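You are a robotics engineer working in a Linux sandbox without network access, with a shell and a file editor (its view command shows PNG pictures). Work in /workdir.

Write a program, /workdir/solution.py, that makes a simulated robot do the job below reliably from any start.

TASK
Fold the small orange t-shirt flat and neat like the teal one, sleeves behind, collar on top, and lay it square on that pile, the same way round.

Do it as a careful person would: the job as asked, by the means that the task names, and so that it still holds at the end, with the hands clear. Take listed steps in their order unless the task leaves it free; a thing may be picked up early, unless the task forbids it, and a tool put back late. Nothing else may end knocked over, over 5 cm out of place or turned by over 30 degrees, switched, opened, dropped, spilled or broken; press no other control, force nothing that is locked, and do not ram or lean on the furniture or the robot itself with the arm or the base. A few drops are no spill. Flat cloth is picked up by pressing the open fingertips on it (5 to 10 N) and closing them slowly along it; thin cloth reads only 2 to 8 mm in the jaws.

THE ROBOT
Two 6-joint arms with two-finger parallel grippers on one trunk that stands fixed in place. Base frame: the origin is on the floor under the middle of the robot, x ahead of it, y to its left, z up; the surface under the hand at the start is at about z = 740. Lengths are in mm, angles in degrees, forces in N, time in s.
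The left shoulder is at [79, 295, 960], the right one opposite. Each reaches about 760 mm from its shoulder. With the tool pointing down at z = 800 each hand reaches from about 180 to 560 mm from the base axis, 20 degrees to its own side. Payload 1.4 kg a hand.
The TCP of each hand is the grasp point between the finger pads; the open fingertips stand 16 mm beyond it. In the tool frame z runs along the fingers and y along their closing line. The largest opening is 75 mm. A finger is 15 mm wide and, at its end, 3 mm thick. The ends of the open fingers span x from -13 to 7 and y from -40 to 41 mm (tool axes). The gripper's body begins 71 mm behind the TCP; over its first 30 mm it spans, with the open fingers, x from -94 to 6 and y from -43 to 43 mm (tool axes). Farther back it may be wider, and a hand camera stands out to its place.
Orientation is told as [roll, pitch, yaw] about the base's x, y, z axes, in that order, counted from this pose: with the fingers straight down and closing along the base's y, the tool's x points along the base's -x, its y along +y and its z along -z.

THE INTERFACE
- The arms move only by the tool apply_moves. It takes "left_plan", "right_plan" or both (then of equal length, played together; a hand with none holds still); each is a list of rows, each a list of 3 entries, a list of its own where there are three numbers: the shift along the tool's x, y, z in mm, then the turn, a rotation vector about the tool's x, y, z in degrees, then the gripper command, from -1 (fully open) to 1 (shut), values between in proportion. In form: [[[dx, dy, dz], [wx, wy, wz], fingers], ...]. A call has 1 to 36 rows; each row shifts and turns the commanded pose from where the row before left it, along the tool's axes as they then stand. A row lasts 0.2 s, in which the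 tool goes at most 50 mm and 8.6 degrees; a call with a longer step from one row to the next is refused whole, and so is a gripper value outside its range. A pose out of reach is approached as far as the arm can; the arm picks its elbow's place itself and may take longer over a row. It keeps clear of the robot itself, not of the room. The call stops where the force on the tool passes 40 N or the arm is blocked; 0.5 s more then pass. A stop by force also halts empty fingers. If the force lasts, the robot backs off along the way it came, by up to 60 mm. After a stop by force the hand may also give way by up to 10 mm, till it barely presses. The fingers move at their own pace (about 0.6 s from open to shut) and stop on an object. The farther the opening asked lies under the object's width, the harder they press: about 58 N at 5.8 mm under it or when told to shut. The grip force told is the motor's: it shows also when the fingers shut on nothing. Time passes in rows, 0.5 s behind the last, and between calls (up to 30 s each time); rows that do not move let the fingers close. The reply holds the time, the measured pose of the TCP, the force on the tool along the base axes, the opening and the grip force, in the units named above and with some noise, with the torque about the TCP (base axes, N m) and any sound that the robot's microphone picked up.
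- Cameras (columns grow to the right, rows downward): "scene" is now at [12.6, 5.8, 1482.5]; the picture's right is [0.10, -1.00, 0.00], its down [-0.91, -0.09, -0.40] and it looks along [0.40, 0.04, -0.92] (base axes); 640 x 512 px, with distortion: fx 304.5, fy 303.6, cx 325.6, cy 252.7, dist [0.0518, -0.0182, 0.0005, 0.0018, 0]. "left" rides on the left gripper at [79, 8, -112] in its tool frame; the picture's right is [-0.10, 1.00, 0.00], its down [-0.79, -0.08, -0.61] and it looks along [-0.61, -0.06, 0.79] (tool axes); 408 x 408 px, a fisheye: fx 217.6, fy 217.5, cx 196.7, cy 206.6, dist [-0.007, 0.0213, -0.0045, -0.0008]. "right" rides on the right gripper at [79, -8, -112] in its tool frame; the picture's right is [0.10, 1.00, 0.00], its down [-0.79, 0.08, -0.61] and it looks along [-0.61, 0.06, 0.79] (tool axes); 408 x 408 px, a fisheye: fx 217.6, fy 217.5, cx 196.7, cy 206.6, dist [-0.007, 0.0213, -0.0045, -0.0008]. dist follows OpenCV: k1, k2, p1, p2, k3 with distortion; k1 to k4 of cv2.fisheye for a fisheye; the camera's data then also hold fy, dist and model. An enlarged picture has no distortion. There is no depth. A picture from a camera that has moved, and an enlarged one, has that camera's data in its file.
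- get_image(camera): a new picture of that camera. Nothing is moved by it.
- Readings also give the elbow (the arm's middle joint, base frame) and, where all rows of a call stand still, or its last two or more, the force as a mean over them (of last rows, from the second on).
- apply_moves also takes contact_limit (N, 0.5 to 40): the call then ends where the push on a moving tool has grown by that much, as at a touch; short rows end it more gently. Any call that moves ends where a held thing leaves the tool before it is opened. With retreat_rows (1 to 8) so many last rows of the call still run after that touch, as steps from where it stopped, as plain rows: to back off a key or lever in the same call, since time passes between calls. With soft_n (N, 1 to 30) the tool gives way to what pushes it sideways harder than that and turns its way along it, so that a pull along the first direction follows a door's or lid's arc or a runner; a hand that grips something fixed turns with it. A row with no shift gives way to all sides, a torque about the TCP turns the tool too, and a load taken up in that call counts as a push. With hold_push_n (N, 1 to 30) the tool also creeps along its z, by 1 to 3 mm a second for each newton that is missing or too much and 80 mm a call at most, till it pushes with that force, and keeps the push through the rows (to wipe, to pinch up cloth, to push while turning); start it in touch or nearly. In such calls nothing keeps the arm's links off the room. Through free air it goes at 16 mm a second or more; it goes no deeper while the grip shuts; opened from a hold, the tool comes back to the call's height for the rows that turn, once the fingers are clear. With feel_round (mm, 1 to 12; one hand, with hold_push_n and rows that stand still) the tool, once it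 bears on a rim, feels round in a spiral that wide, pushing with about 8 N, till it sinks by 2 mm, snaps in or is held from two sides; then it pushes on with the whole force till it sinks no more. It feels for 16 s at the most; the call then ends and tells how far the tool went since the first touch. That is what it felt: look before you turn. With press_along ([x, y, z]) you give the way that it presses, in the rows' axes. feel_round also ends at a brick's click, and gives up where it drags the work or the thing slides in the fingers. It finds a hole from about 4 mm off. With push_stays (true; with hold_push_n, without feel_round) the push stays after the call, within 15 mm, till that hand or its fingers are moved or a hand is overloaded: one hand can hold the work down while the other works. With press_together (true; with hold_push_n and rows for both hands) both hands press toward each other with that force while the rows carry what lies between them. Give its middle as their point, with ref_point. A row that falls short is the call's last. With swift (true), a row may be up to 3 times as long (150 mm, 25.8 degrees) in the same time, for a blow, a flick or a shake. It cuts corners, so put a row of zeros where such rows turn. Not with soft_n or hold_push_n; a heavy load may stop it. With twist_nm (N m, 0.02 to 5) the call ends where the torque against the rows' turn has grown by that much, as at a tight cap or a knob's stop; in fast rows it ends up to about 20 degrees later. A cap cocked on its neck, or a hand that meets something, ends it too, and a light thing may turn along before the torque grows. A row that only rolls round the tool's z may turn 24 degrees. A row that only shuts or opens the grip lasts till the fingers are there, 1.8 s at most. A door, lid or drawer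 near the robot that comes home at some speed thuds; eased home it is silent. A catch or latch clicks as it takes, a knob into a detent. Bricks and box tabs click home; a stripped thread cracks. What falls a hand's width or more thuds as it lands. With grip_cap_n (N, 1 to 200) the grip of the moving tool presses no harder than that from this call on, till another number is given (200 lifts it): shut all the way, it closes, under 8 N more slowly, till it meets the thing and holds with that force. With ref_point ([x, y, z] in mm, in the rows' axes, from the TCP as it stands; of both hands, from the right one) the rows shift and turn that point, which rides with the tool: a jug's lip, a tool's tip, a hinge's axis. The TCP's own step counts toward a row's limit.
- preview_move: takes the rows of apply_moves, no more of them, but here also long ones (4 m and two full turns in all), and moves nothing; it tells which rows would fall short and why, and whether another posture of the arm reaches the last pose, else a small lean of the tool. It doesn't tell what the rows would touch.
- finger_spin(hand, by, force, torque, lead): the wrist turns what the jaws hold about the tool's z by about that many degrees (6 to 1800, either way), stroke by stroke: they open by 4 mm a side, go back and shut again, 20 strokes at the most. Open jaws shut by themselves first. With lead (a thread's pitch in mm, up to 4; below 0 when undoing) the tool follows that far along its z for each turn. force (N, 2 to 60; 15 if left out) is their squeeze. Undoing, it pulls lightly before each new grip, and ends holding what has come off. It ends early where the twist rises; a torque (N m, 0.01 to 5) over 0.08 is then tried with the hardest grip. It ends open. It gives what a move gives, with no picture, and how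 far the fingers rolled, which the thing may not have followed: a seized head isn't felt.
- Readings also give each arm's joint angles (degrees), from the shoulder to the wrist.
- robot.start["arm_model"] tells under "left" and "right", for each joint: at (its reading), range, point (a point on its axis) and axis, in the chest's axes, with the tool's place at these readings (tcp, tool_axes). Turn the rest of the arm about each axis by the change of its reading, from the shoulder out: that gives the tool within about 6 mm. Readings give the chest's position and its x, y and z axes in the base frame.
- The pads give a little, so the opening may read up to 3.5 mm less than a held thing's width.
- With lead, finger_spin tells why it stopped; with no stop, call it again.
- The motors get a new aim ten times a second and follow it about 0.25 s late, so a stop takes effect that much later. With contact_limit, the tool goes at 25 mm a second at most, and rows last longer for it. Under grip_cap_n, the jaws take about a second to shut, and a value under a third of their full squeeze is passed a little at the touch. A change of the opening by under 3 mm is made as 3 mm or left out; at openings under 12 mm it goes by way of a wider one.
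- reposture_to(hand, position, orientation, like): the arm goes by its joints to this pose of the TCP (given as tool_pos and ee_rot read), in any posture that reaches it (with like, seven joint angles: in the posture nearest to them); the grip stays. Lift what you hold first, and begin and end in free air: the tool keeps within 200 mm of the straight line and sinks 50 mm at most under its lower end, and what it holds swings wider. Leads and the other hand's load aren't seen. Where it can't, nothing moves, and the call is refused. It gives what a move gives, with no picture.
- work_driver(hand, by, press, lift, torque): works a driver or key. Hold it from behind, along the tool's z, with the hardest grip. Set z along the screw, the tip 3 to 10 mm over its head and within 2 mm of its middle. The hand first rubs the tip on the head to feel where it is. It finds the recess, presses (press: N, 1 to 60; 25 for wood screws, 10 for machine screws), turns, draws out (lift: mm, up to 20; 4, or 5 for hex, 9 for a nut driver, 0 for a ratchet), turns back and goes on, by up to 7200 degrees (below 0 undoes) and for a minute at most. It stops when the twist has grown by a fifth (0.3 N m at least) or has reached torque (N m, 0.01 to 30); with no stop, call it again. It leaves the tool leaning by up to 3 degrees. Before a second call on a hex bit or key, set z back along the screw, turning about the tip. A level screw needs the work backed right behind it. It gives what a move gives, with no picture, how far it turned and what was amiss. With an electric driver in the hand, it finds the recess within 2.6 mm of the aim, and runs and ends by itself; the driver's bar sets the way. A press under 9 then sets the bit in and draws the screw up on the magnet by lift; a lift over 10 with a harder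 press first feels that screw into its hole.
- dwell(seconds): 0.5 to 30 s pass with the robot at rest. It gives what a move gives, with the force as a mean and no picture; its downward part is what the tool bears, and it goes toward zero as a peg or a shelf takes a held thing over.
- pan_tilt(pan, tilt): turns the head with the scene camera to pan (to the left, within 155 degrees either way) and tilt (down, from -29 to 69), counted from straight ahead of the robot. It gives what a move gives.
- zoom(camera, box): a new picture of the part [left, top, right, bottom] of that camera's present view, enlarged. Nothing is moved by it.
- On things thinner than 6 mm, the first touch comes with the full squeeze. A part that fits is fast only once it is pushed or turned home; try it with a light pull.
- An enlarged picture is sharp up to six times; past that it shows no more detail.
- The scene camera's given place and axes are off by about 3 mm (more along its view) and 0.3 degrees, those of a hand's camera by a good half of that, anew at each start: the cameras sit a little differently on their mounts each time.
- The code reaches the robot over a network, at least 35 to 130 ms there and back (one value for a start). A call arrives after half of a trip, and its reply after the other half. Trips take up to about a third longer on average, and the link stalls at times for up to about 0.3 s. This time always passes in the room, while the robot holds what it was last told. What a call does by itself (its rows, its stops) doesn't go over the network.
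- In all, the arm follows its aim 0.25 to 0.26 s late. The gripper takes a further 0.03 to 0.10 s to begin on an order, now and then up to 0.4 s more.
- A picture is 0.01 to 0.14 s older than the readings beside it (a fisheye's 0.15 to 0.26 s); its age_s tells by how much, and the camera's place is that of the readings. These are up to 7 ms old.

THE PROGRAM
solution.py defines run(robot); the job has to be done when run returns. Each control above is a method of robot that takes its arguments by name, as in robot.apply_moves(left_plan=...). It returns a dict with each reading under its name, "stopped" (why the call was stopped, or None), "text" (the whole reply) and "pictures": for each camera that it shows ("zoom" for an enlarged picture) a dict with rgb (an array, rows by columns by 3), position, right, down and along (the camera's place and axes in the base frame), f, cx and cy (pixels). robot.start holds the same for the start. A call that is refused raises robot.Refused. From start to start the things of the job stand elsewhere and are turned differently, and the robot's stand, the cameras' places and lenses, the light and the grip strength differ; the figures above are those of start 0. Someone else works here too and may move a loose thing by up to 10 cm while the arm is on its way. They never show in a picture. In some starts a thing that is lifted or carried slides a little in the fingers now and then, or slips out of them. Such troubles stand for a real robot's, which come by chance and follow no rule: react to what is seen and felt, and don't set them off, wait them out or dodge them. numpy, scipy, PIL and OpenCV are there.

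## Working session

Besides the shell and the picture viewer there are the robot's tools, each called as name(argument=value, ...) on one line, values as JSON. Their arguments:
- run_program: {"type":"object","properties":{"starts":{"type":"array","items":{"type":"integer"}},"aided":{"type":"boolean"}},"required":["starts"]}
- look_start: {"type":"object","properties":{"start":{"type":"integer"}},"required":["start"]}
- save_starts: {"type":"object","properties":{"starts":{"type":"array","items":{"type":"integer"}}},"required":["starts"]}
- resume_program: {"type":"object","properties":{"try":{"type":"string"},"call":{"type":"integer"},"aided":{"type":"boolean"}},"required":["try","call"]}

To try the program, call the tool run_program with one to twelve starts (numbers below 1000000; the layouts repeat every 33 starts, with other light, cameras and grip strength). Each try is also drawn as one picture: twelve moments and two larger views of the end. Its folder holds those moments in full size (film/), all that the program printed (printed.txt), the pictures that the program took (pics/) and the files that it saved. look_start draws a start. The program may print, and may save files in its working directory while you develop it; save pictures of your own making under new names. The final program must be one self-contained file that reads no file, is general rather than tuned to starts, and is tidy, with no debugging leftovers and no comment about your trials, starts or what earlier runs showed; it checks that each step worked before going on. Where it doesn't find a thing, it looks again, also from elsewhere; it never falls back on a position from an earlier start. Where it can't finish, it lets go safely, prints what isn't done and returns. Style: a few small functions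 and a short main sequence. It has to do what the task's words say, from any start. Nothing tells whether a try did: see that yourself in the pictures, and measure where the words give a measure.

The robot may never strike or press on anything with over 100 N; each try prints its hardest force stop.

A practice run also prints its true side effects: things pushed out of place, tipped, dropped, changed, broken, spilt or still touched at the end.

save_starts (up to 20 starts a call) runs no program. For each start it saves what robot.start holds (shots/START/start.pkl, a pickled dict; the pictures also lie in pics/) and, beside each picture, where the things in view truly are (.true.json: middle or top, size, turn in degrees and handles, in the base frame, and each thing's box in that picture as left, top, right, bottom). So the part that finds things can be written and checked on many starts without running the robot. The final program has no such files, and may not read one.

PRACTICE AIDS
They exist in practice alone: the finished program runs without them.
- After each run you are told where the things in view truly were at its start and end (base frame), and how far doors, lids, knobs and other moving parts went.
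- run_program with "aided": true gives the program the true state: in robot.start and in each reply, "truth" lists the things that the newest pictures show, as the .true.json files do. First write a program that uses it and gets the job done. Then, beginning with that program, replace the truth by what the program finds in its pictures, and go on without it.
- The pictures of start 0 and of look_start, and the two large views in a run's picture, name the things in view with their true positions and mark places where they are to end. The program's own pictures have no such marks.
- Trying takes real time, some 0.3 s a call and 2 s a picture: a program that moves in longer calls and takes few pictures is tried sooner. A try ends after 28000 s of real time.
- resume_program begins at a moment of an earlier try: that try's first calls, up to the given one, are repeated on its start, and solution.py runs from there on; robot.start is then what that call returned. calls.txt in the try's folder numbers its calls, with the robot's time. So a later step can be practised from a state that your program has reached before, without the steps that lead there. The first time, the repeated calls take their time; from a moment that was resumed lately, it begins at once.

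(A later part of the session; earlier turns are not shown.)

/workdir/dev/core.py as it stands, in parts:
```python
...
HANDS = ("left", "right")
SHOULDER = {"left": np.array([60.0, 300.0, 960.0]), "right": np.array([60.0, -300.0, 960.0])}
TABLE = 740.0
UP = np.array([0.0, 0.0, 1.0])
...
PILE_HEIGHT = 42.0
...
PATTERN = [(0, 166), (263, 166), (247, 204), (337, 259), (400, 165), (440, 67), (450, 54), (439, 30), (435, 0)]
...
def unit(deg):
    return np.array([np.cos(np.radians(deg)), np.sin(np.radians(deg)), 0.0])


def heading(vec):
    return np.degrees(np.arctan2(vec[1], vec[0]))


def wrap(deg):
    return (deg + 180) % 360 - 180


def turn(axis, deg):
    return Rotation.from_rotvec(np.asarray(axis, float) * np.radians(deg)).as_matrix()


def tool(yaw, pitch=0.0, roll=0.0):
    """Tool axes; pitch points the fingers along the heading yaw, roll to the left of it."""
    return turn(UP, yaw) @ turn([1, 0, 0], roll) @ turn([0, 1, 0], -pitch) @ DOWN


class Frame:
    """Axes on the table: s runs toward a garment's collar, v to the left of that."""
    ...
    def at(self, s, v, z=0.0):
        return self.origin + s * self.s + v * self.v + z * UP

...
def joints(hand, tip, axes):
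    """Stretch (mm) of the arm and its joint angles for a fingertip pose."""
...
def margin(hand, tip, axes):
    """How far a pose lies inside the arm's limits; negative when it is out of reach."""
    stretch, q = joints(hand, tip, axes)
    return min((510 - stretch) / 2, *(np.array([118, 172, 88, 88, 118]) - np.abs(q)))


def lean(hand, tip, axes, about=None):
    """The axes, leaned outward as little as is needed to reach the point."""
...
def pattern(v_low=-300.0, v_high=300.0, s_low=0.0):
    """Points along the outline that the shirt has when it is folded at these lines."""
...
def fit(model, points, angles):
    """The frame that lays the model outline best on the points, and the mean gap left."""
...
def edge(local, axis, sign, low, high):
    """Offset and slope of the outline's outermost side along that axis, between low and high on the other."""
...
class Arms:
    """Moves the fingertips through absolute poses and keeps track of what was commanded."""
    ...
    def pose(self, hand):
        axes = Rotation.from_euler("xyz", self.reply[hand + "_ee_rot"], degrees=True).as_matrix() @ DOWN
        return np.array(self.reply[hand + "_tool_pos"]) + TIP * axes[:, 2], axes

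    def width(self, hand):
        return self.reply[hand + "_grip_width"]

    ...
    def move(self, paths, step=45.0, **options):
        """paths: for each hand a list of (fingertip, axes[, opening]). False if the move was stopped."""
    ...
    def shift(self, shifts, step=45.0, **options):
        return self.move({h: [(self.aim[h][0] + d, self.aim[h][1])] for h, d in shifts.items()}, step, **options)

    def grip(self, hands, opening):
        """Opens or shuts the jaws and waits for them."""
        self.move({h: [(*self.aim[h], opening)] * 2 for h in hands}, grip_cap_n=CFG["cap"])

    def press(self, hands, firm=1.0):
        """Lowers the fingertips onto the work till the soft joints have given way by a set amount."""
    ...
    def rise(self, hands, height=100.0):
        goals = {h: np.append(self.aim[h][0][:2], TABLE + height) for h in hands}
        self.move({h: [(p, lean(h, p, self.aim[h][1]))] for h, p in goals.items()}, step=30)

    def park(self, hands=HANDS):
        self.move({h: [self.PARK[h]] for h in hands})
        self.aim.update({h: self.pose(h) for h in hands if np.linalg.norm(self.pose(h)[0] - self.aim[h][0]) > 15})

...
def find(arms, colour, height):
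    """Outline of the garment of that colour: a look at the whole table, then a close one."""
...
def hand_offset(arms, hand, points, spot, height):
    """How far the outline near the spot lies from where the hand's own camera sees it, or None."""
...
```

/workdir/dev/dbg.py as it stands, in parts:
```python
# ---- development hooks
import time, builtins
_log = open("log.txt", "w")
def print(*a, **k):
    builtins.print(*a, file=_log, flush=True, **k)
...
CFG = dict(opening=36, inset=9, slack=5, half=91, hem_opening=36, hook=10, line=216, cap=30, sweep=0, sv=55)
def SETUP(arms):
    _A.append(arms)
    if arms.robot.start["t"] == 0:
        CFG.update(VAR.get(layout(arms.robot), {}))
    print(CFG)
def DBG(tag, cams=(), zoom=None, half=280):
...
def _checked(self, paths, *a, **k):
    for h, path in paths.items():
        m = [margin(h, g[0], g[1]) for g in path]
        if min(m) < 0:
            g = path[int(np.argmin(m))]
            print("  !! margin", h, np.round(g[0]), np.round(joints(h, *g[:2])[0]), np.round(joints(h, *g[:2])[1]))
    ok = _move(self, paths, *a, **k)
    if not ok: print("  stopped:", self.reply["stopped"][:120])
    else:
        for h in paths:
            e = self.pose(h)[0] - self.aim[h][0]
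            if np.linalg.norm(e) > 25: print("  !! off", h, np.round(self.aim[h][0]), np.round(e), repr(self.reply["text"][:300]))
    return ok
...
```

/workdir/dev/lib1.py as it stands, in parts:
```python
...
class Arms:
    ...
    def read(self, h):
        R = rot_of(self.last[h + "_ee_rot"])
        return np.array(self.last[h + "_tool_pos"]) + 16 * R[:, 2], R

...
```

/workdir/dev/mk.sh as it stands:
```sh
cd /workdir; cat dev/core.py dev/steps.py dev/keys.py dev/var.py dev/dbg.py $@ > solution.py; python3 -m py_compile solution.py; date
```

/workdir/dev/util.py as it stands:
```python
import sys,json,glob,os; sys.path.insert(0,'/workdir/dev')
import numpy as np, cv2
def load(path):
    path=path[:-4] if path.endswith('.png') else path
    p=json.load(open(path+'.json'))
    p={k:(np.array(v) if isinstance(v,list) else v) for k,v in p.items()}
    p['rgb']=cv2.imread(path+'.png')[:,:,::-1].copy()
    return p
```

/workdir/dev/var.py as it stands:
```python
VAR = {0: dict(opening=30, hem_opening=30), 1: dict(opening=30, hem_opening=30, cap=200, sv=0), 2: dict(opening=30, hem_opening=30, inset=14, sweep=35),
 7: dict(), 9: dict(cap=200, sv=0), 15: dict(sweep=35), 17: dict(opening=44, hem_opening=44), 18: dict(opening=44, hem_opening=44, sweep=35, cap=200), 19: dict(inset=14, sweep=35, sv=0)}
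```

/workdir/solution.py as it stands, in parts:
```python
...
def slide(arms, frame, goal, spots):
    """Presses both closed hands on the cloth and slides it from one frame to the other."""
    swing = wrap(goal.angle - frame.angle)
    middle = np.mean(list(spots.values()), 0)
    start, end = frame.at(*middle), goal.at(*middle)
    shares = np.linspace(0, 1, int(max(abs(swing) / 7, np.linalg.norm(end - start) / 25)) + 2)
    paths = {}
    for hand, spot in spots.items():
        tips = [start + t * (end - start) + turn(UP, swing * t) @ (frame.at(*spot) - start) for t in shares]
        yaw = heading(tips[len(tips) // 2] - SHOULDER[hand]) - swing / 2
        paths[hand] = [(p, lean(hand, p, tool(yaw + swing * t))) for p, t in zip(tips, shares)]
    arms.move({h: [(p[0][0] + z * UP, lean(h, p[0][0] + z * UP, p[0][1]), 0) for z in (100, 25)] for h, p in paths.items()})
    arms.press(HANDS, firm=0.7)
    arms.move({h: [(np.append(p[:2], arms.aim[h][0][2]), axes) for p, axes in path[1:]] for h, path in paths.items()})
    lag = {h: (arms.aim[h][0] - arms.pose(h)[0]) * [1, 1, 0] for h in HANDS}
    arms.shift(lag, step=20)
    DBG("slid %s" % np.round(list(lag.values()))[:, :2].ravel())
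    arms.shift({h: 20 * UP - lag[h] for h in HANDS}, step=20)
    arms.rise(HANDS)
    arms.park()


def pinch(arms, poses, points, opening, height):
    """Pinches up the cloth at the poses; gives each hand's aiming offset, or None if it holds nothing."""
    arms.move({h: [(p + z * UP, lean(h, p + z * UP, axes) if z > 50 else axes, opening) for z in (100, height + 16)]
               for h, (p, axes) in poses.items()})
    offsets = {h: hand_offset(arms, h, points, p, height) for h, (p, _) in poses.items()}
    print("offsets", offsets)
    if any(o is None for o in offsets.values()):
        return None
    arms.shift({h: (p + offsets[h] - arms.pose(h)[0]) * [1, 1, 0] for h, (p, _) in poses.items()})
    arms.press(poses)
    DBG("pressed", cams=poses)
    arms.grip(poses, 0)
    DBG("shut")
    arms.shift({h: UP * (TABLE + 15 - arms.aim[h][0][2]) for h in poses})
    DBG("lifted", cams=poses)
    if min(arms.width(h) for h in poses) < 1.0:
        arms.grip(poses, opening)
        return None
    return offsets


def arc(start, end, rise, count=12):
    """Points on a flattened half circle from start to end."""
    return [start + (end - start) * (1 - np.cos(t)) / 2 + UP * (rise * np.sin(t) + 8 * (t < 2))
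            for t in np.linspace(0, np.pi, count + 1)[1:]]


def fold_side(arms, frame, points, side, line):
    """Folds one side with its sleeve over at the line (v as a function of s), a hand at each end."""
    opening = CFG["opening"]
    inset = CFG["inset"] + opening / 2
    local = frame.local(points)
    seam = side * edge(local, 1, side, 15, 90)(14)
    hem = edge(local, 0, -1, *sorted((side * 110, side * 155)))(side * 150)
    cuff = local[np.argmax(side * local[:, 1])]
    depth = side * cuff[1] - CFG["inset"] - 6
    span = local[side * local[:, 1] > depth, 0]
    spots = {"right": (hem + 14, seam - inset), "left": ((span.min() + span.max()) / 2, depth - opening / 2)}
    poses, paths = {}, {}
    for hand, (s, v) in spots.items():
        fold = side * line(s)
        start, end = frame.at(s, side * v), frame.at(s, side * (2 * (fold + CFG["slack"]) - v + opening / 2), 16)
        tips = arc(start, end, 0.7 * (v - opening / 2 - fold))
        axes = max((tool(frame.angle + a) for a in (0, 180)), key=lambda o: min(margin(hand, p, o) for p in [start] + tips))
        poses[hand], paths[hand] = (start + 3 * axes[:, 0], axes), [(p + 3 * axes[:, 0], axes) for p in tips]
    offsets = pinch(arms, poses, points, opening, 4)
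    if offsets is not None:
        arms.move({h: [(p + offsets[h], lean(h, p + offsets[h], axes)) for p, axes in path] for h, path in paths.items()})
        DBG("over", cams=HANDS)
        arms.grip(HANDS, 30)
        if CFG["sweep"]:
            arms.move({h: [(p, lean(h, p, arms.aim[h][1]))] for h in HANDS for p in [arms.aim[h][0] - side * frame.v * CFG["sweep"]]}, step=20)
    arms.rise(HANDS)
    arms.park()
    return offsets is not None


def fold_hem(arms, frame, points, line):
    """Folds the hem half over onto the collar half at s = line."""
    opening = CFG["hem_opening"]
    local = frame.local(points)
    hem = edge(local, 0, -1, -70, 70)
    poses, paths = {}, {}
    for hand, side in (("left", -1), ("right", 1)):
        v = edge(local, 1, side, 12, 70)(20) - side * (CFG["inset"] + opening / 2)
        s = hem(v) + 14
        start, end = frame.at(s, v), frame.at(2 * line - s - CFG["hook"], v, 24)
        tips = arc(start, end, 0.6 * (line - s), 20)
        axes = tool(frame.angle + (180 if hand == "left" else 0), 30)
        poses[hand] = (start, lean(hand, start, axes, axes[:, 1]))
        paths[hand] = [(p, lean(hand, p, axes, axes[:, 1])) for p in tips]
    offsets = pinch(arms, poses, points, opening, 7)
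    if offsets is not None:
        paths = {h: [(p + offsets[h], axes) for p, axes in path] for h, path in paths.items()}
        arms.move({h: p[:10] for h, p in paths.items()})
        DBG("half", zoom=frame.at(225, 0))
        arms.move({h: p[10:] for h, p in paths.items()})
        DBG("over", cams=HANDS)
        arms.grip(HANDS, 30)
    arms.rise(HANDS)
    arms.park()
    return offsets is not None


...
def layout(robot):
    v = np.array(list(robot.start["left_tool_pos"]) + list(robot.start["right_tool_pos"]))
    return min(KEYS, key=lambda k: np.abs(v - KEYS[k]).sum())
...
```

View /workdir/dev/a.png

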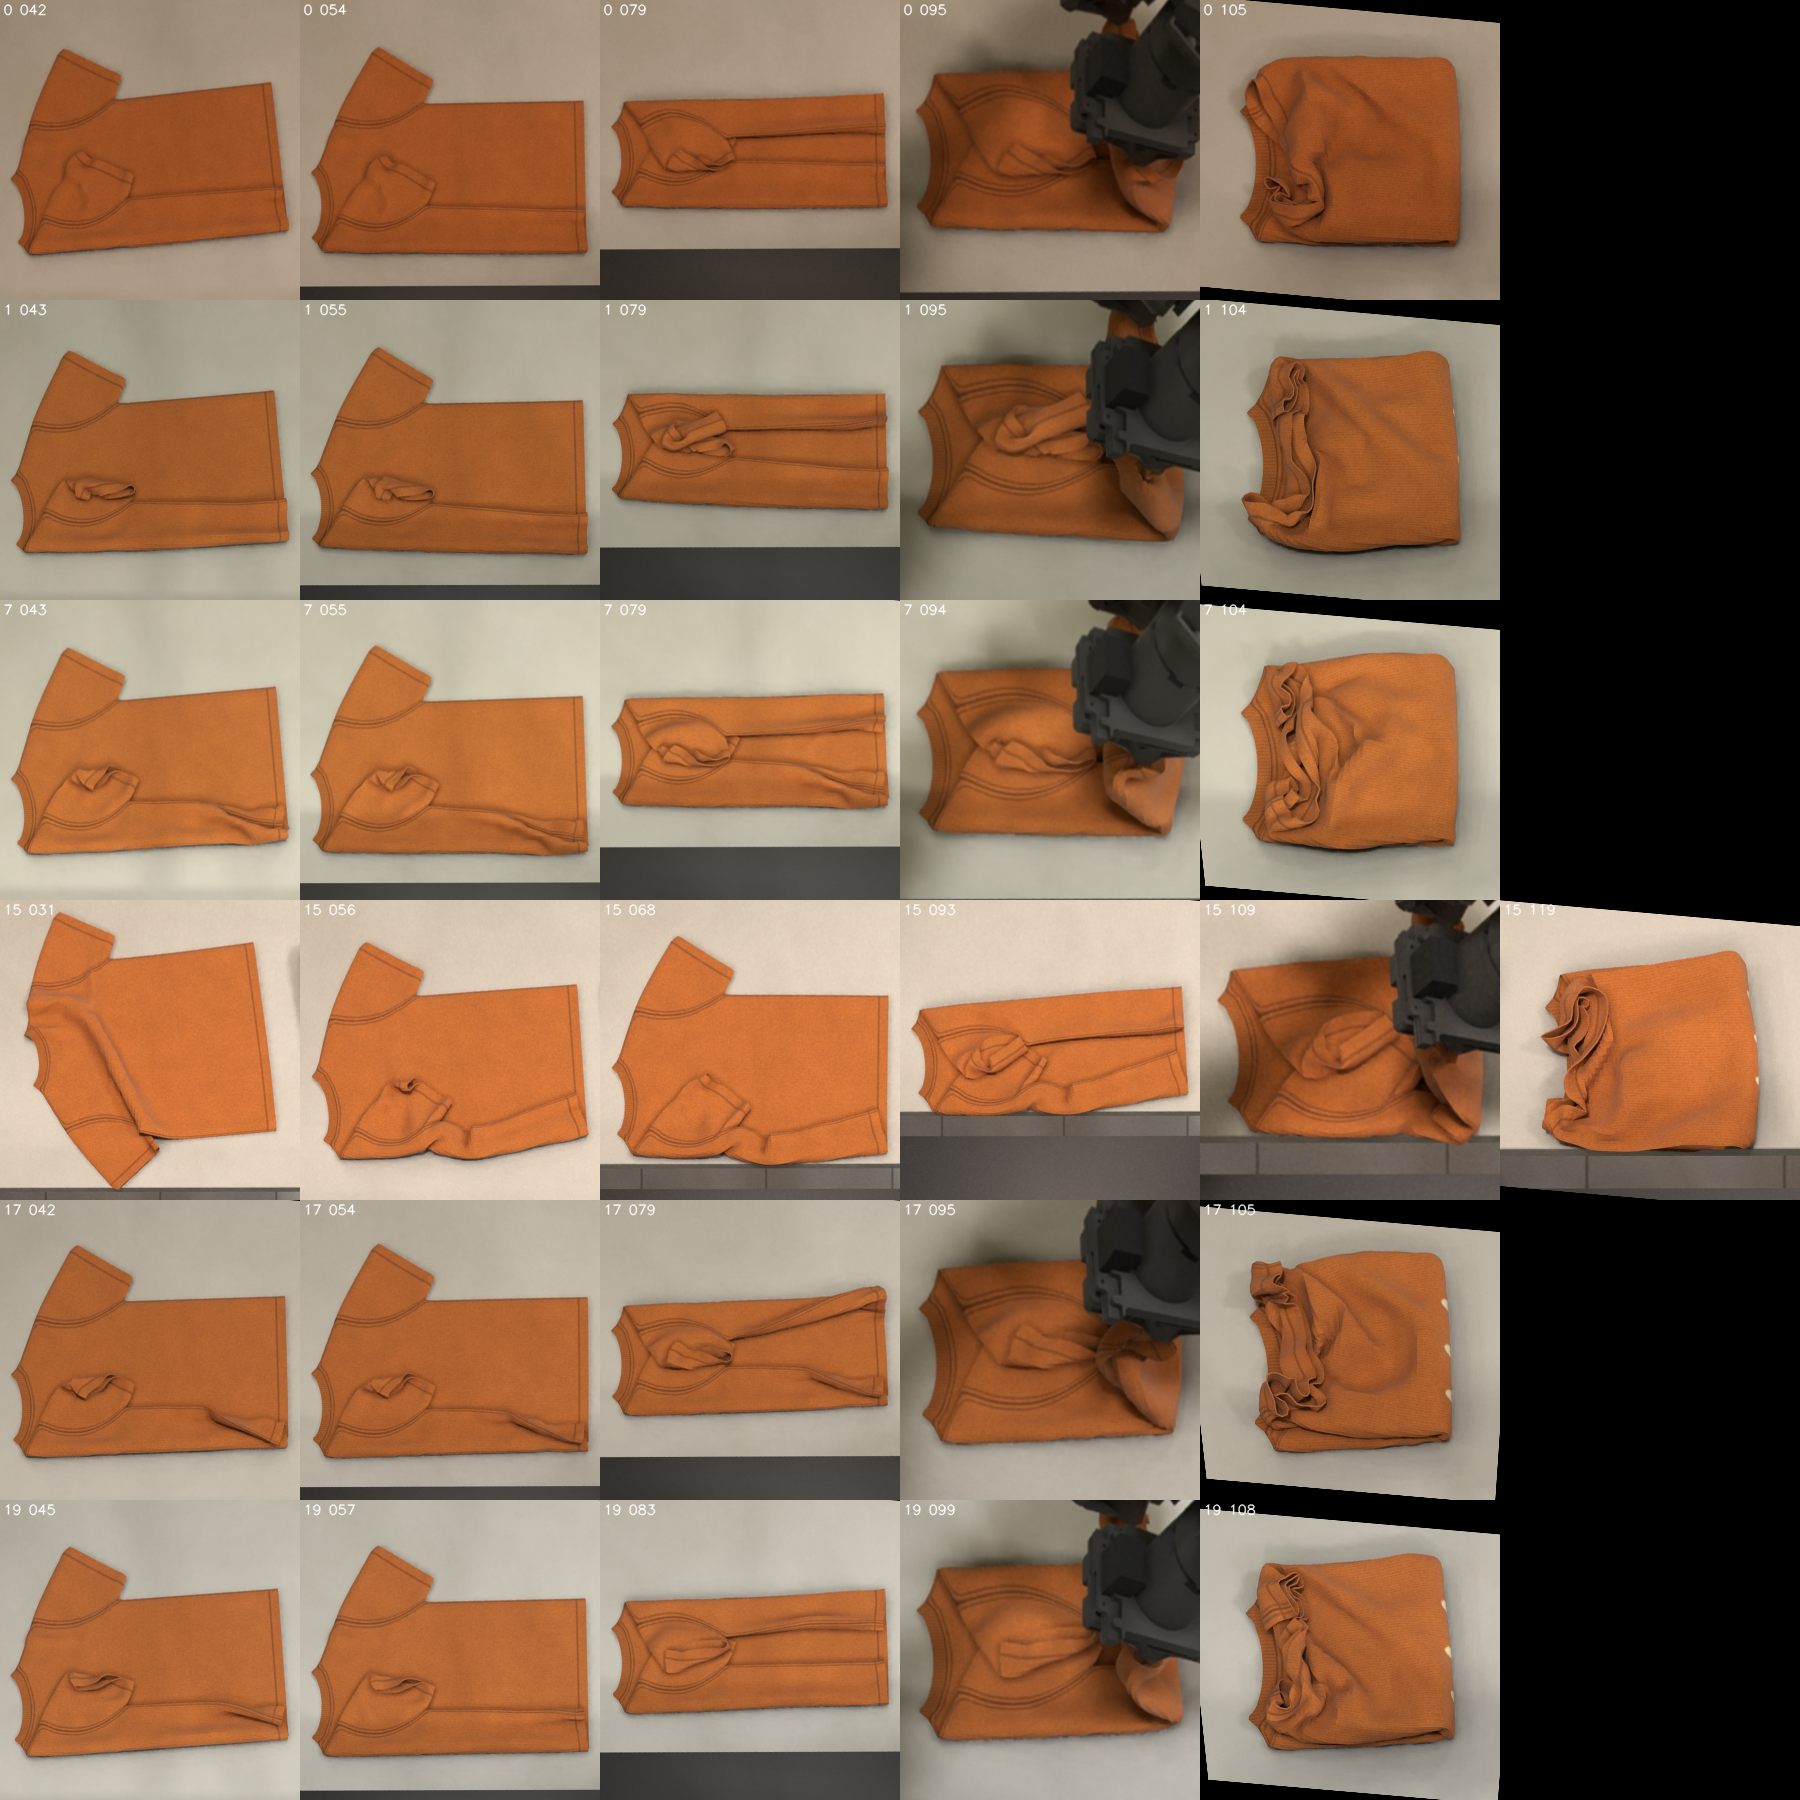

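```bash
cd /workdir; grep -v -e "^offsets" -e "!!" runs/009_start15/log.txt | head -12 | cut -c1-200; cd dev; python3 - <<'EOF'
from util import *
import glob
ims=[]
for f in ['/workdir/runs/009_start15/pics/006_zoom.png']+sorted(glob.glob('/workdir/runs/009_start15/pics/*_zoom.png'))[2:3]+sorted(glob.glob('/workdir/runs/009_start18/pics/*_zoom.png'))[2:4]+sorted(glob.glob('/workdir/runs/009_start18/pics/*_left.png'))[1:5]:
    im=cv2.imread(f); im=cv2.resize(im,(400,340),interpolation=cv2.INTER_AREA); cv2.putText(im,f[-26:],(3,14),0,0.45,(255,255,255),1); ims.append(im)
cv2.imwrite('a.png',np.vstack([np.hstack(ims[:4]),np.hstack(ims[4:])]))
EOF
ls ../runs/009_start18/film; grep stopped ../runs/009_start18/log.txt
```

```text
{'opening': 36, 'inset': 9, 'slack': 5, 'half': 91, 'hem_opening': 36, 'hook': 10, 'line': 216, 'cap': 30, 'sweep': 35, 'sv': 55}
gap 1.236230330485403
start frame [739. 179.] -168.3 v+ [165. 166.] v- [-165. -166.] ext [  -0. -259.] [449. 259.]
slid [ -1.  -6. -16.  -7.] t=17/48 | l [563 154 743] e[ 0  8 11] F[-6  2  2] w0.0 | r [379   6 743] e[18 12 12] F[4 2 4] w0.0
gap 12.959024161269097
turned frame [ 486. -176.] 97.0 v+ [149. 192.] v- [-167. -162.] ext [   3. -256.] [426. 237.]
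slid [ 2. -2. -4. -7.] t=31/85 | l [478 197 741] e[-2  3  8] F[-3  0  2] w0.0 | r [466 -41 744] e[ 7 10 11] F[4 3 4] w0.0
gap 11.25501590274494
turned frame [ 484. -176.] 96.6 v+ [157. 171.] v- [-165. -163.] ext [   2. -255.] [418. 233.]
pressed t=44/115 | l [254  78 742] e[ 1 -2 13] F[-1  0  9] w36.0 | r [ 356 -181  743] e[ 3  2 13] F[-2  1  9] w36.0
shut t=47/138 | l [254  79 742] e[ 2 -1 13] F[ 0  0 10] w2.7 | r [ 359 -182  742] e[ 6  2 13] F[-2  0  7] w4.0
lifted t=48/146 | l [250  86 749] e[-3  6 -6] F[ 1 -1 -1] w2.7 | r [ 352 -187  751] e[ 0 -3 -4] F[ 1  1 -2] w4.0
00_0s.png
01_5s.png
02_16s.png
03_22s.png
04_36s.png
05_47s.png
06_61s.png
07_76s.png
08_86s.png
09_100s.png
10_112s.png
11_117s.png
  stopped: stopped in row 4 (left hand): the force on the tool passed its limit at 40 N (the readings are from after the stop); the
```

View /workdir/dev/a.png

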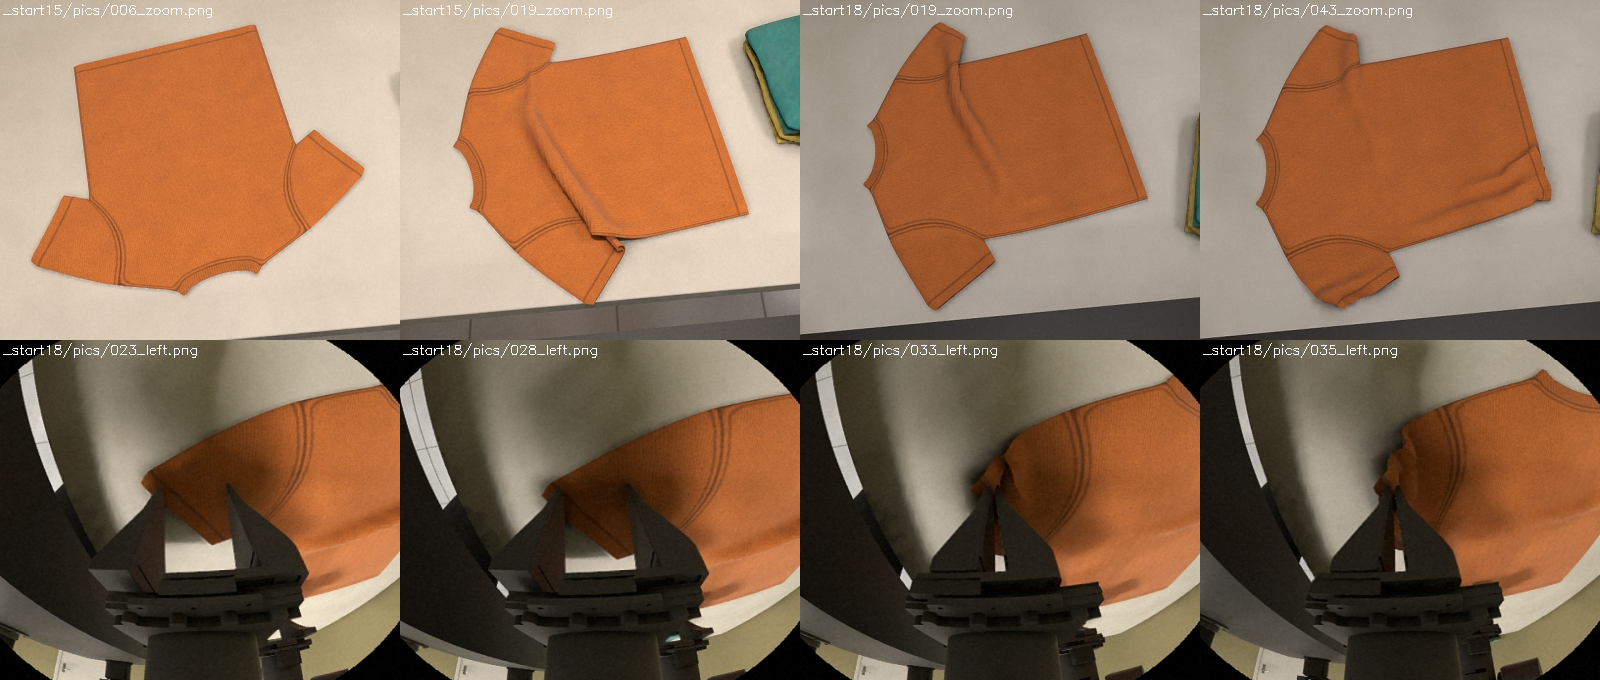

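```bash
cd /workdir/dev; python3 - <<'EOF'
from core import *
for y in (140,203,240):
  for x in (220,241,270):
    for yaw in (-90,90):
        p=np.array([x,y,780.]); R=tool(yaw)
        L=lean('left',p,R)
        print((x,y),yaw,np.round(joints('left',p,R)[1]),round(margin('left',p,R)),'lean',np.round(L[:,2],2))
EOF
python3 - <<'EOF'
import cv2,numpy as np
a=cv2.imread('/workdir/runs/009_start18/film/04_36s.png'); b=cv2.imread('/workdir/runs/009_start18/film/10_112s.png')
print(a.shape); cv2.imwrite('/workdir/dev/a.png',np.hstack([a,b]))
EOF
grep -A3 "^over" ../runs/009_start0/log.txt | tail -3 | cut -c1-100; tail -12 ../runs/009_start0/calls.txt
```

```text
(220, 140) -90 [ 14. 136.  31.   0. -38.] 36 lean [ 0.  0. -1.]
(220, 140) 90 [  2. 150.  28.   0. 126.] -8 lean [ 0.31 -0.31 -0.9 ]
(241, 140) -90 [ 16. 132.  32.   0. -42.] 40 lean [ 0.  0. -1.]
(241, 140) 90 [  5. 146.  29.   0. 123.] -5 lean [ 0.33 -0.29 -0.9 ]
(270, 140) -90 [ 20. 127.  33.   0. -46.] 45 lean [ 0.  0. -1.]
(270, 140) 90 [ 10. 140.  30.   0. 119.] -1 lean [ 0.37 -0.28 -0.88]
(220, 203) -90 [  5. 146.  29.   0. -49.] 26 lean [ 0.  0. -1.]
(220, 203) 90 [ -5. 156.  28.   0. 108.] 10 lean [ 0.  0. -1.]
(241, 203) -90 [  8. 143.  29.   0. -52.] 29 lean [ 0.  0. -1.]
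(241, 203) 90 [ -0. 152.  28.   0. 106.] 12 lean [ 0.  0. -1.]
(270, 203) -90 [ 13. 137.  30.   0. -56.] 35 lean [ 0.  0. -1.]
(270, 203) 90 [  6. 146.  29.   0. 104.] 14 lean [ 0.  0. -1.]
(220, 240) -90 [  0. 151.  28.   0. -57.] 21 lean [ 0.  0. -1.]
(220, 240) 90 [ -6. 158.  29.   0.  96.] 14 lean [ 0.  0. -1.]
(241, 240) -90 [  4. 147.  28.   0. -60.] 25 lean [ 0.  0. -1.]
(241, 240) 90 [ -2. 153.  28.   0.  95.] 19 lean [ 0.  0. -1.]
(270, 240) -90 [  9. 142.  29.   0. -64.] 30 lean [ 0.  0. -1.]
(270, 240) 90 [  5. 147.  28.   0.  94.] 24 lean [ 0.  0. -1.]
(400, 640, 3)
  !! off left [270. 440. 980.] [  59. -109.  -68.] 't: 111.1\nleft_tool_pos: [327.1, 334.6, 927.1]\n
  !! off right [ 130. -600.  980.] [ 73. 403. -70.] 't: 111.1\nleft_tool_pos: [327.1, 334.6, 927.1]\
pack frame [ 342. -198.] 89.8 v+ [93. 91.] v- [-93. -93.] ext [222. -94.] [440.  93.]
78 95.9 s get_image
79 96.0 s get_image
80 98.6 s apply_moves
81 98.6 s zoom
82 101.2 s apply_moves
83 101.3 s get_image
84 101.4 s get_image
85 107.2 s apply_moves
86 108.3 s apply_moves
87 111.1 s apply_moves
88 111.2 s get_image
89 111.3 s zoom
```

View /workdir/dev/a.png

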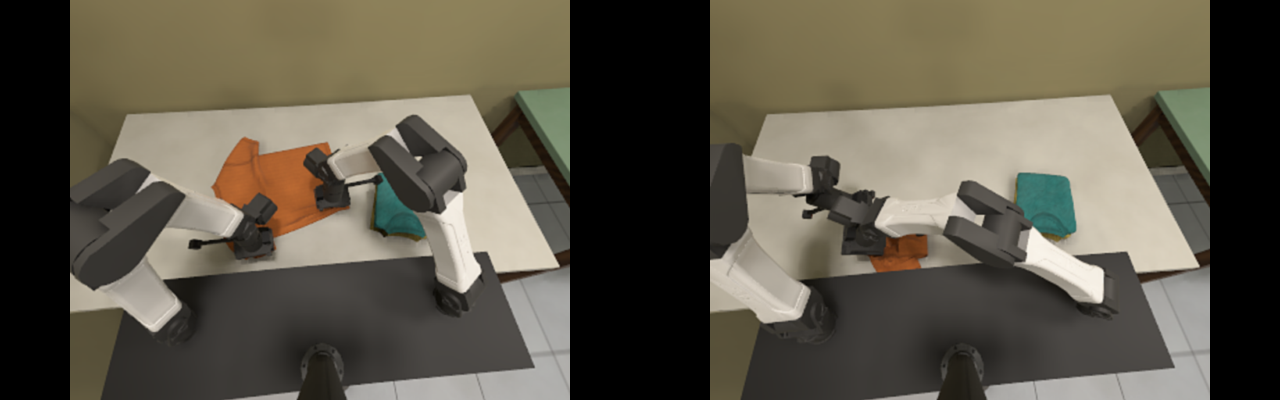

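```bash
cd /workdir/dev; grep -n -i -A28 "def scoop" e4.py lib2.py e3.py | cut -c1-190 | head -70; python3 - <<'EOF'
import json,glob,numpy as np
from core import *
for s in range(33):
    t=json.load(open(glob.glob(f'/workdir/shots/{s}/pics/*scene.true.json')[0]))
    t=t if isinstance(t,list) else t.get('things',t)
    for o in t:
        if 'teal' in json.dumps(o)[:80]:
            if s==0: print(o)
            c=np.array(o.get('middle') or o.get('top'),float); a=o.get('turn',o.get('turned',0))-90
            f=c+114*unit(a); f[2]=800
            best=[p for p in range(-45,61,5) if margin('right',f,tool(a-90,0,p))>2]
            print(s,c[:2],round(a),'r',round(np.linalg.norm((f-SHOULDER['right'])[:2])),'pitch',best[:1],best[-1:],end=' | ' if s%2==0 else '\n')
EOF
```

```text
{'name': 'folded teal t-shirt', 'centre': [449.0, -390.0, 771.0], 'size': [189.0, 229.0, 21.0], 'yaw': 114.0, 'tilt': 0, 'foot_top_z': [761.0, 782.0], 'box': [442, 187, 542, 267]}Traceback (most recent call last):
  File "<stdin>", line 12, in <module>
IndexError: too many indices for array: array is 0-dimensional, but 1 were indexed
```

```bash
cd /workdir/dev; cut -c1-200 e4.py | head -60; python3 - <<'EOF'
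import json,glob,numpy as np
from core import *
for s in range(33):
    t=json.load(open(glob.glob(f'/workdir/shots/{s}/pics/*scene.true.json')[0]))
    t=t if isinstance(t,list) else t.get('things',t)
    for o in t:
        if 'teal' in o['name']:
            c=np.array(o['centre'],float); a=o['yaw']-90
            f=c+114*unit(a); f[2]=800
            best=[p for p in range(-45,61,5) if margin('right',f,tool(a-90,0,p))>2]
            print(s,c[:2],round(a),'r',round(np.linalg.norm((f-SHOULDER['right'])[:2])),'pitch',best[:1],best[-1:],end=' | ' if s%2==0 else '\n')
EOF
```

```text
VAR = {1: (12, 26, 0, False), 2: (25, 22, 0, False), 4: (45, 30, 25, False), 16: (60, 45, 25, False), 19: (45, 30, 25, True), 23: (60, 45, 25, True), 22: (12, 40, 0, False), 18: (72, 60, 30, False)}

def run(robot):
    A = Arms(robot)
    phi, op, push, hold = VAR[layout(robot)]
    P, ang = true_frame(robot.start["truth"])
    robot.pan_tilt(pan=10, tilt=62)
    R = tool(ang, 0, -phi)
    inward = -unit(ang + 90)
    def at(d, z, o):
        return (P(260 - 60, 166 - d, z) - (o / 2 + 3) * R[:, 1], R, o)
    if hold:
        p = P(200, -20)
        Rr = lean("right", p, tool(30, 20))
        A.play({"right": [(p + 100 * UP, Rr, 0), (p + 20 * UP, Rr), (p - 6 * UP, Rr)]}, step=30)
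    else:
        park(A, ["right"])
    gap = 8 if push == 0 else 14
    A.play({"left": [at(-gap, 90, op), at(-gap, 20, op)]}, step=47)
    A.play({"left": [at(-gap, -7, op)]}, step=12); A.show("pressed")
    robot.get_image(camera="left")
    if push:
        A.play({"left": [at(push, -7, op)]}, step=10); A.show("pushed")
    robot.get_image(camera="left")
    A.play({"left": [at(push, -7, op / 3)[:2] + (0,)]}, grip_cap_n=25); A.show("shut")
    robot.get_image(camera="left")
    A.play({"left": [at(push + 10, 45, 0)]}, step=20); A.show("lifted")
    robot.get_image(camera="left")
    snap(A, P(200, 150), 100)
0 [ 449. -390.] 24 r 495 pitch [5] [60] | 1 [ 364. -412.] 7 r 429 pitch [-15] [60]
2 [ 430. -476.] 31 r 482 pitch [0] [60] | 3 [ 383. -424.] 25 r 433 pitch [-15] [60]
4 [ 392. -375.] 1 r 452 pitch [-10] [60] | 5 [ 420. -565.] 20 r 519 pitch [15] [60]
6 [ 442. -287.] -29 r 484 pitch [-10] [60] | 7 [ 415. -405.] 10 r 475 pitch [-5] [60]
8 [ 410. -393.] 19 r 461 pitch [-5] [60] | 9 [ 367. -294.] -6 r 420 pitch [-15] [60]
10 [ 470. -477.] 13 r 543 pitch [15] [60] | 11 [ 333. -455.] 19 r 399 pitch [-20] [60]
12 [ 430. -481.] 29 r 486 pitch [5] [60] | 13 [ 311. -457.] 5 r 393 pitch [-20] [60]
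14 [ 444. -491.] -23 r 543 pitch [10] [60] | 15 [ 552. -340.] 11 r 604 pitch [25] [60]
16 [ 436. -288.] 11 r 489 pitch [0] [60] | 17 [ 371. -511.] -11 r 483 pitch [0] [60]
18 [ 355. -295.] -12 r 407 pitch [-20] [60] | 19 [ 355. -374.] 25 r 399 pitch [-20] [60]
20 [ 469. -318.] 1 r 523 pitch [5] [60] | 21 [ 444. -333.] 32 r 481 pitch [0] [60]
22 [ 359. -361.] -18 r 419 pitch [-15] [60] | 23 [ 359. -329.] 2 r 414 pitch [-15] [60]
25 [ 558. -482.] 20 r 622 pitch [40] [60]
27 [ 335. -469.] 22 r 401 pitch [-20] [60]
28 [ 328. -395.] -13 r 398 pitch [-20] [60] | 29 [ 431. -339.] 9 r 484 pitch [-5] [60]
30 [ 436. -395.] 31 r 475 pitch [0] [60] | 31 [ 410. -361.] -20 r 468 pitch [-10] [60]
32 [ 307. -510.] -3 r 421 pitch [-15] [60] | 
```

```bash
cd /workdir/dev && cat > steps.py <<'EOF'

# ---------------------------------------------------------------- handling the cloth

def slide(arms, frame, goal, spots, spread=0.0, y_min=-np.inf):
    """Presses both closed hands on the cloth and slides it from one frame to the other."""
    swing = wrap(goal.angle - frame.angle)
    middle = np.mean(list(spots.values()), 0)
    start, end = frame.at(*middle), goal.at(*middle)
    shares = np.linspace(0, 1, int(max(abs(swing) / 7, np.linalg.norm(end - start) / 25, 2)) + 2)
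    corners = np.array([frame.at(s, k * v) - start for s, v in PATTERN for k in (1, -1)])
    centres = [start + t * (end - start) for t in shares]
    for t, centre in zip(shares[1:], centres[1:]):
        centre[1] = max(centre[1], y_min - (corners @ turn(UP, swing * t)[1]).min())
    paths = {}
    for hand, spot in spots.items():
        arm = frame.at(*spot) - start
        tips = [c + turn(UP, swing * t) @ arm * (1 + spread * min(4 * t, 1) / np.linalg.norm(arm)) for c, t in zip(centres, shares)]
        yaw = heading(tips[len(tips) // 2] - SHOULDER[hand]) - swing / 2
        paths[hand] = [(p, lean(hand, p, tool(yaw + swing * t))) for p, t in zip(tips, shares)]
    arms.move({h: [(p[0][0] + z * UP, lean(h, p[0][0] + z * UP, p[0][1]), 0) for z in (100, 25)] for h, p in paths.items()})
    arms.press(HANDS, firm=0.7)
    arms.move({h: [(np.append(p[:2], arms.aim[h][0][2]), axes) for p, axes in path[1:]] for h, path in paths.items()})
    lag = {h: (arms.aim[h][0] - arms.pose(h)[0]) * [1, 1, 0] for h in HANDS}
    arms.shift(lag, step=20)
    arms.shift({h: 20 * UP - lag[h] for h in HANDS}, step=20)
    arms.rise(HANDS)
    arms.park()


def pinch(arms, poses, points, opening, height):
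    """Pinches up the cloth at the poses; gives each hand's aiming offset, or None if it holds nothing."""
    arms.move({h: [(p + z * UP, lean(h, p + z * UP, axes) if z > 50 else axes, opening) for z in (100, height + 16)]
               for h, (p, axes) in poses.items()})
    offsets = {h: hand_offset(arms, h, points, p, height) for h, (p, _) in poses.items()}
    if any(o is None for o in offsets.values()):
        print("offsets", offsets)
        return None
    arms.shift({h: (p + offsets[h] - arms.pose(h)[0]) * [1, 1, 0] for h, (p, _) in poses.items()})
    arms.press(poses)
    DBG("pressed")
    arms.grip(poses, 0)
    arms.shift({h: UP * (TABLE + 15 - arms.aim[h][0][2]) for h in poses})
    DBG("lifted")
    if min(arms.width(h) for h in poses) < 1.0:
        arms.grip(poses, opening)
        return None
    return offsets


def arc(start, end, rise, count=12):
    """Points on a flattened half circle from start to end."""
    return [start + (end - start) * (1 - np.cos(t)) / 2 + UP * (rise * np.sin(t) + 8 * (t < 2))
            for t in np.linspace(0, np.pi, count + 1)[1:]]


def fold_side(arms, frame, points, side, line):
    """Folds one side with its sleeve over at the line (v as a function of s), a hand at each end."""
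    opening = CFG["opening"]
    inset = CFG["inset"] + opening / 2
    local = frame.local(points)
    seam = side * edge(local, 1, side, 15, 90)(14)
    hem = edge(local, 0, -1, *sorted((side * 110, side * 155)))(side * 150)
    depth = np.max(side * local[:, 1]) - CFG["cuff"]
    span = local[side * local[:, 1] > depth, 0]
    spots = {"right": (hem + 14, seam - inset), "left": ((span.min() + span.max()) / 2, depth - opening / 2)}
    poses, paths = {}, {}
    for hand, (s, v) in spots.items():
        fold = side * line(s)
        height = CFG["z"] + (4 if side < 0 and hand == "left" else 0)
        start, end = frame.at(s, side * v), frame.at(s, side * (2 * (fold + CFG["slack"]) - v + opening / 2), height)
        tips = arc(start, end, 0.7 * (v - opening / 2 - fold))
        axes = max((tool(frame.angle + a) for a in (0, 180)), key=lambda o: min(margin(hand, p, o) for p in [start] + tips))
        poses[hand], paths[hand] = (start + 3 * axes[:, 0], axes), [(p + 3 * axes[:, 0], axes) for p in tips]
    offsets = pinch(arms, poses, points, opening, 4)
    if offsets is not None:
        roll = {"left": CFG["roll"], "right": 0}
        arms.move({h: [(p + offsets[h], lean(h, p + offsets[h], turn(frame.s, side * roll[h] * (i + 1) / len(path)) @ axes, frame.s))
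                       for i, (p, axes) in enumerate(path)] for h, path in paths.items()})
        DBG("over", cams=["left"])
        arms.grip(HANDS, CFG["release"])
        DBG("open", cams=["left"])
        if CFG["sweep"]:
            p = arms.aim["left"][0] - side * frame.v * CFG["sweep"] + UP * CFG["sweep_z"]
            arms.move({"left": [(p, lean("left", p, arms.aim["left"][1], frame.s))]}, step=15)
            DBG("swept", cams=["left"])
    arms.rise(HANDS)
    arms.park()
    return offsets is not None


def fold_hem(arms, frame, points, line):
    """Folds the hem half over onto the collar half at s = line."""
    opening = CFG["hem_opening"]
    local = frame.local(points)
    hem = edge(local, 0, -1, -70, 70)
    poses, paths = {}, {}
    for hand, side in (("left", -1), ("right", 1)):
        v = edge(local, 1, side, 12, 70)(20) - side * (CFG["inset"] + opening / 2)
        s = hem(v) + 14
        start, end = frame.at(s, v), frame.at(2 * line - s - CFG["hook"], v, 24)
        tips = arc(start, end, 0.6 * (line - s), 20)
        axes = tool(frame.angle + (180 if hand == "left" else 0), 30)
        poses[hand] = (start, lean(hand, start, axes, axes[:, 1]))
        paths[hand] = [(p, lean(hand, p, axes, axes[:, 1])) for p in tips]
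    offsets = pinch(arms, poses, points, opening, 7)
    if offsets is not None:
        paths = {h: [(p + offsets[h], axes) for p, axes in path] for h, path in paths.items()}
        arms.move(paths)
        DBG("over", cams=HANDS)
        arms.grip(HANDS, 30)
    arms.rise(HANDS)
    arms.park(["right"])
    arms.park(["left"])
    return offsets is not None


def rectangle(points, angle):
    """Frame at the middle of the smallest rectangle round the points, its s nearest to the angle, and its size."""
    turned = cv2.minAreaRect(points.astype(np.float32))[2]
    frame = Frame((0, 0), angle + (turned - angle + 45) % 90 - 45)
    local = frame.local(points)
    return Frame(frame.at(*(local.max(0) + local.min(0)) / 2), frame.angle), np.ptp(local, axis=0)


def scoop(arms, frame, points):
    """Slides a finger of the right hand under the middle of the fold and grips the whole packet."""
    opening, local = 55, frame.local(points)
    s = edge(local, 0, -1, -50, 50)(0)
    v = np.mean([edge(local, 1, k, s + 20, s + 100)(s + 30) for k in (1, -1)])
    axes = tool(frame.angle - 90, 0, CFG["scoop"])
    lower = lambda d, z: frame.at(s + d, v, z) + (opening / 2 + 3) * axes[:, 1] + 3 * axes[:, 0]
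    hold = frame.at(s + 130, v)
    arms.move({"left": [(hold + z * UP, tool(-60, 10), 0) for z in (100, 40)], "right": [(lower(-22, z), axes, opening) for z in (100, 15)]})
    arms.move({"left": [(hold + 2 * UP, tool(-60, 10))], "right": [(lower(-22, -4), axes)]}, step=10)
    DBG("down", cams=["right"])
    arms.move({"right": [(lower(CFG["depth"], -4), axes)]}, step=10)
    DBG("under", cams=HANDS)
    arms.grip(["right"], 0)
    DBG("shut", cams=HANDS)
    arms.rise(["left"])
    arms.park(["left"])


def lay(arms, pile, size):
    """Lifts the packet till it hangs and lays it on the pile, collar first."""
    tip, axes = arms.aim["right"]
    yaw = heading(-axes[:, 0])
    top = PILE_HEIGHT
    high = TABLE + top + CFG["hang"]
    up = np.array([tip[0], tip[1] - 80, high])
    arms.move({"right": [(tip + 60 * UP, axes), (up, tool(yaw))]}, step=25)
    DBG("hang", zoom=up, half=200, cams=["right"])
    far = size[0] / 2 - CFG["stub"]
    first = pile.at(-size[0] / 2 - CFG["drag"], 0, top + CFG["hang"])
    first[0] = max(first[0], 200)
    axes = tool(pile.angle - 90)
    arms.move({"right": [(first, lean("right", first, axes, pile.v))]}, step=25)
    DBG("above", zoom=first, half=200, cams=["right"])
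    last = pile.at(far, 0, top + CFG["lay_z"]) + 3 * axes[:, 0]
    tips = [first + (last - first) * t for t in np.linspace(0, 1, 13)[1:]]
    path = [(p, lean("right", p, tool(pile.angle - 90, 0, -30 * (i + 1) / 12), pile.v)) for i, p in enumerate(tips)]
    arms.move({"right": path[:6]})
    DBG("half", zoom=pile.origin, half=200)
    arms.move({"right": path[6:]})
    DBG("laid", zoom=pile.origin, half=200, cams=["right"])
    arms.grip(["right"], 45)
    p = last + 25 * pile.s + 30 * UP
    arms.move({"right": [(p, lean("right", p, path[-1][1], pile.v))]}, step=10)
    DBG("free", cams=["right"])
    arms.rise(["right"], 160)
    arms.park()


def report(frame, points, tag):
    local = frame.local(points)
    a = (250, 400) if local[:, 0].min() > 100 else (20, 240)
    print(tag, "frame", frame.origin[:2].round(), round(frame.angle, 1), "v+", edge(local, 1, 1, *a)(a).round(), "v-", edge(local, 1, -1, *a)(a).round(), "ext", local.min(0).round(), local.max(0).round())


def run(robot):
    arms = Arms(robot)
    SETUP(arms)
    robot.pan_tilt(pan=-5, tilt=62)
    half = CFG["half"]
    if robot.start["t"] == 0:
        arms.park()
        pile = find(arms, "teal", 36)
        points = find(arms, "orange", 3)
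        frame, gap = fit(pattern(), points, range(0, 360, 30))
        y_hem = max(-190, pile[:, 1].max() + 50)
        goal = Frame((495, y_hem), 90)
        swing = wrap(goal.angle - frame.angle)
        d = CFG["radius"] * unit(90 - swing / 2 - frame.angle)[:2]
        slide(arms, frame, goal, {"left": (CFG["mid"], 0) + d, "right": (CFG["mid"], 0) - d}, CFG["spread"], pile[:, 1].max() + 30)
        points = find(arms, "orange", 3)
        frame, gap = fit(pattern(), points, [goal.angle]); print("gap", gap); report(frame, points, "turned")
        if not fold_side(arms, frame, points, 1, lambda s: half): return
        points = find(arms, "orange", 4)
        frame, gap = fit(pattern(v_high=half), points, [90]); report(frame, points, "near")
        slide(arms, frame, Frame((330, y_hem), 90), {"left": (340, CFG["sv"]), "right": (70, CFG["sv"])})
        points = find(arms, "orange", 4)
        frame, gap = fit(pattern(v_high=half), points, [90]); report(frame, points, "slid")
        near = edge(frame.local(points), 1, 1, 20, 400)
        if not fold_side(arms, frame, points, -1, near - 2 * half): return
        points = find(arms, "orange", 7)
        frame, gap = fit(pattern(-half, half), points, [90]); report(frame, points, "strip")
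        if not fold_hem(arms, frame, points, CFG["line"]): return
    else:
        arms.rise(HANDS, 200); arms.park(["right"]); arms.park(["left"])
    pile, size = rectangle(find(arms, "teal", 36), 0)
    print("pile", pile.origin.round(), round(pile.angle, 1), size.round())
    points = find(arms, "orange", 14)
    frame, gap = fit(pattern(-half, half, CFG["line"]), points, [90]); report(frame, points, "pack")
    scoop(arms, frame, points)
    lay(arms, pile, size)
    points = find(arms, "orange", PILE_HEIGHT + 14)
    box, size = rectangle(points, pile.angle)
    print("final", pile.local(box.origin).round(), round(box.angle - pile.angle, 1), size.round())
EOF
python3 - <<'EOF'
s=open('dbg.py').read()
import re
s=re.sub(r'CFG = dict\(.*\)\n','CFG = dict(opening=31, inset=9, cuff=15, slack=7, half=91, hem_opening=32, hook=10, line=216, cap=30, sweep=0, sweep_z=0, sv=30, z=16, roll=0, release=30, radius=120, mid=260, spread=0, scoop=50, depth=15, hang=240, stub=15, drag=40, lay_z=22)\n',s,1)
s=s.replace('''    if arms.robot.start["t"] == 0:
        CFG.update(VAR.get(layout(arms.robot), {}))
    print(CFG)''','''    import os, re
    v = VAR.get(int(re.findall(r"start(\\d+)", os.getcwd())[-1]), {})
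    CFG.update(v); print(v)''')
s=s.replace('''repr(self.reply["text"][:300]))''','''repr([l for l in self.reply["text"].split("\\n") if not re.match(r"(left_|right_|t:|chest|head)", l)])[:260])''').replace('import time, builtins','import time, builtins, re')
s=s.replace('> 25: print','> 36: print')
open('dbg.py','w').write(s)
open('mk.sh','w').write('cd /workdir; cat dev/core.py dev/steps.py dev/var.py dev/dbg.py $@ > solution.py; python3 -m py_compile solution.py; date\n')
open('var.py','w').write('''VAR = {0: dict(), 1: dict(sweep=60, release=14), 7: dict(sweep=60, release=14, z=12, radius=140, mid=245), 9: dict(roll=30, spread=8),
 15: dict(sweep=60, release=30, z=12), 48: dict(roll=30, sweep=50, release=14, radius=140, mid=245, spread=8), 18: dict(z=40, slack=12), 51: dict(z=30, slack=9, sweep=60, sweep_z=-16, release=20, spread=8),
 17: dict(opening=28, cuff=12), 19: dict(opening=28, cuff=12, sweep=60, release=14, z=12)}
''')
EOF
bash mk.sh
```

```text
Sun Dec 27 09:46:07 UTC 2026<stdin>:3: DeprecationWarning: 'count' is passed as positional argument
```

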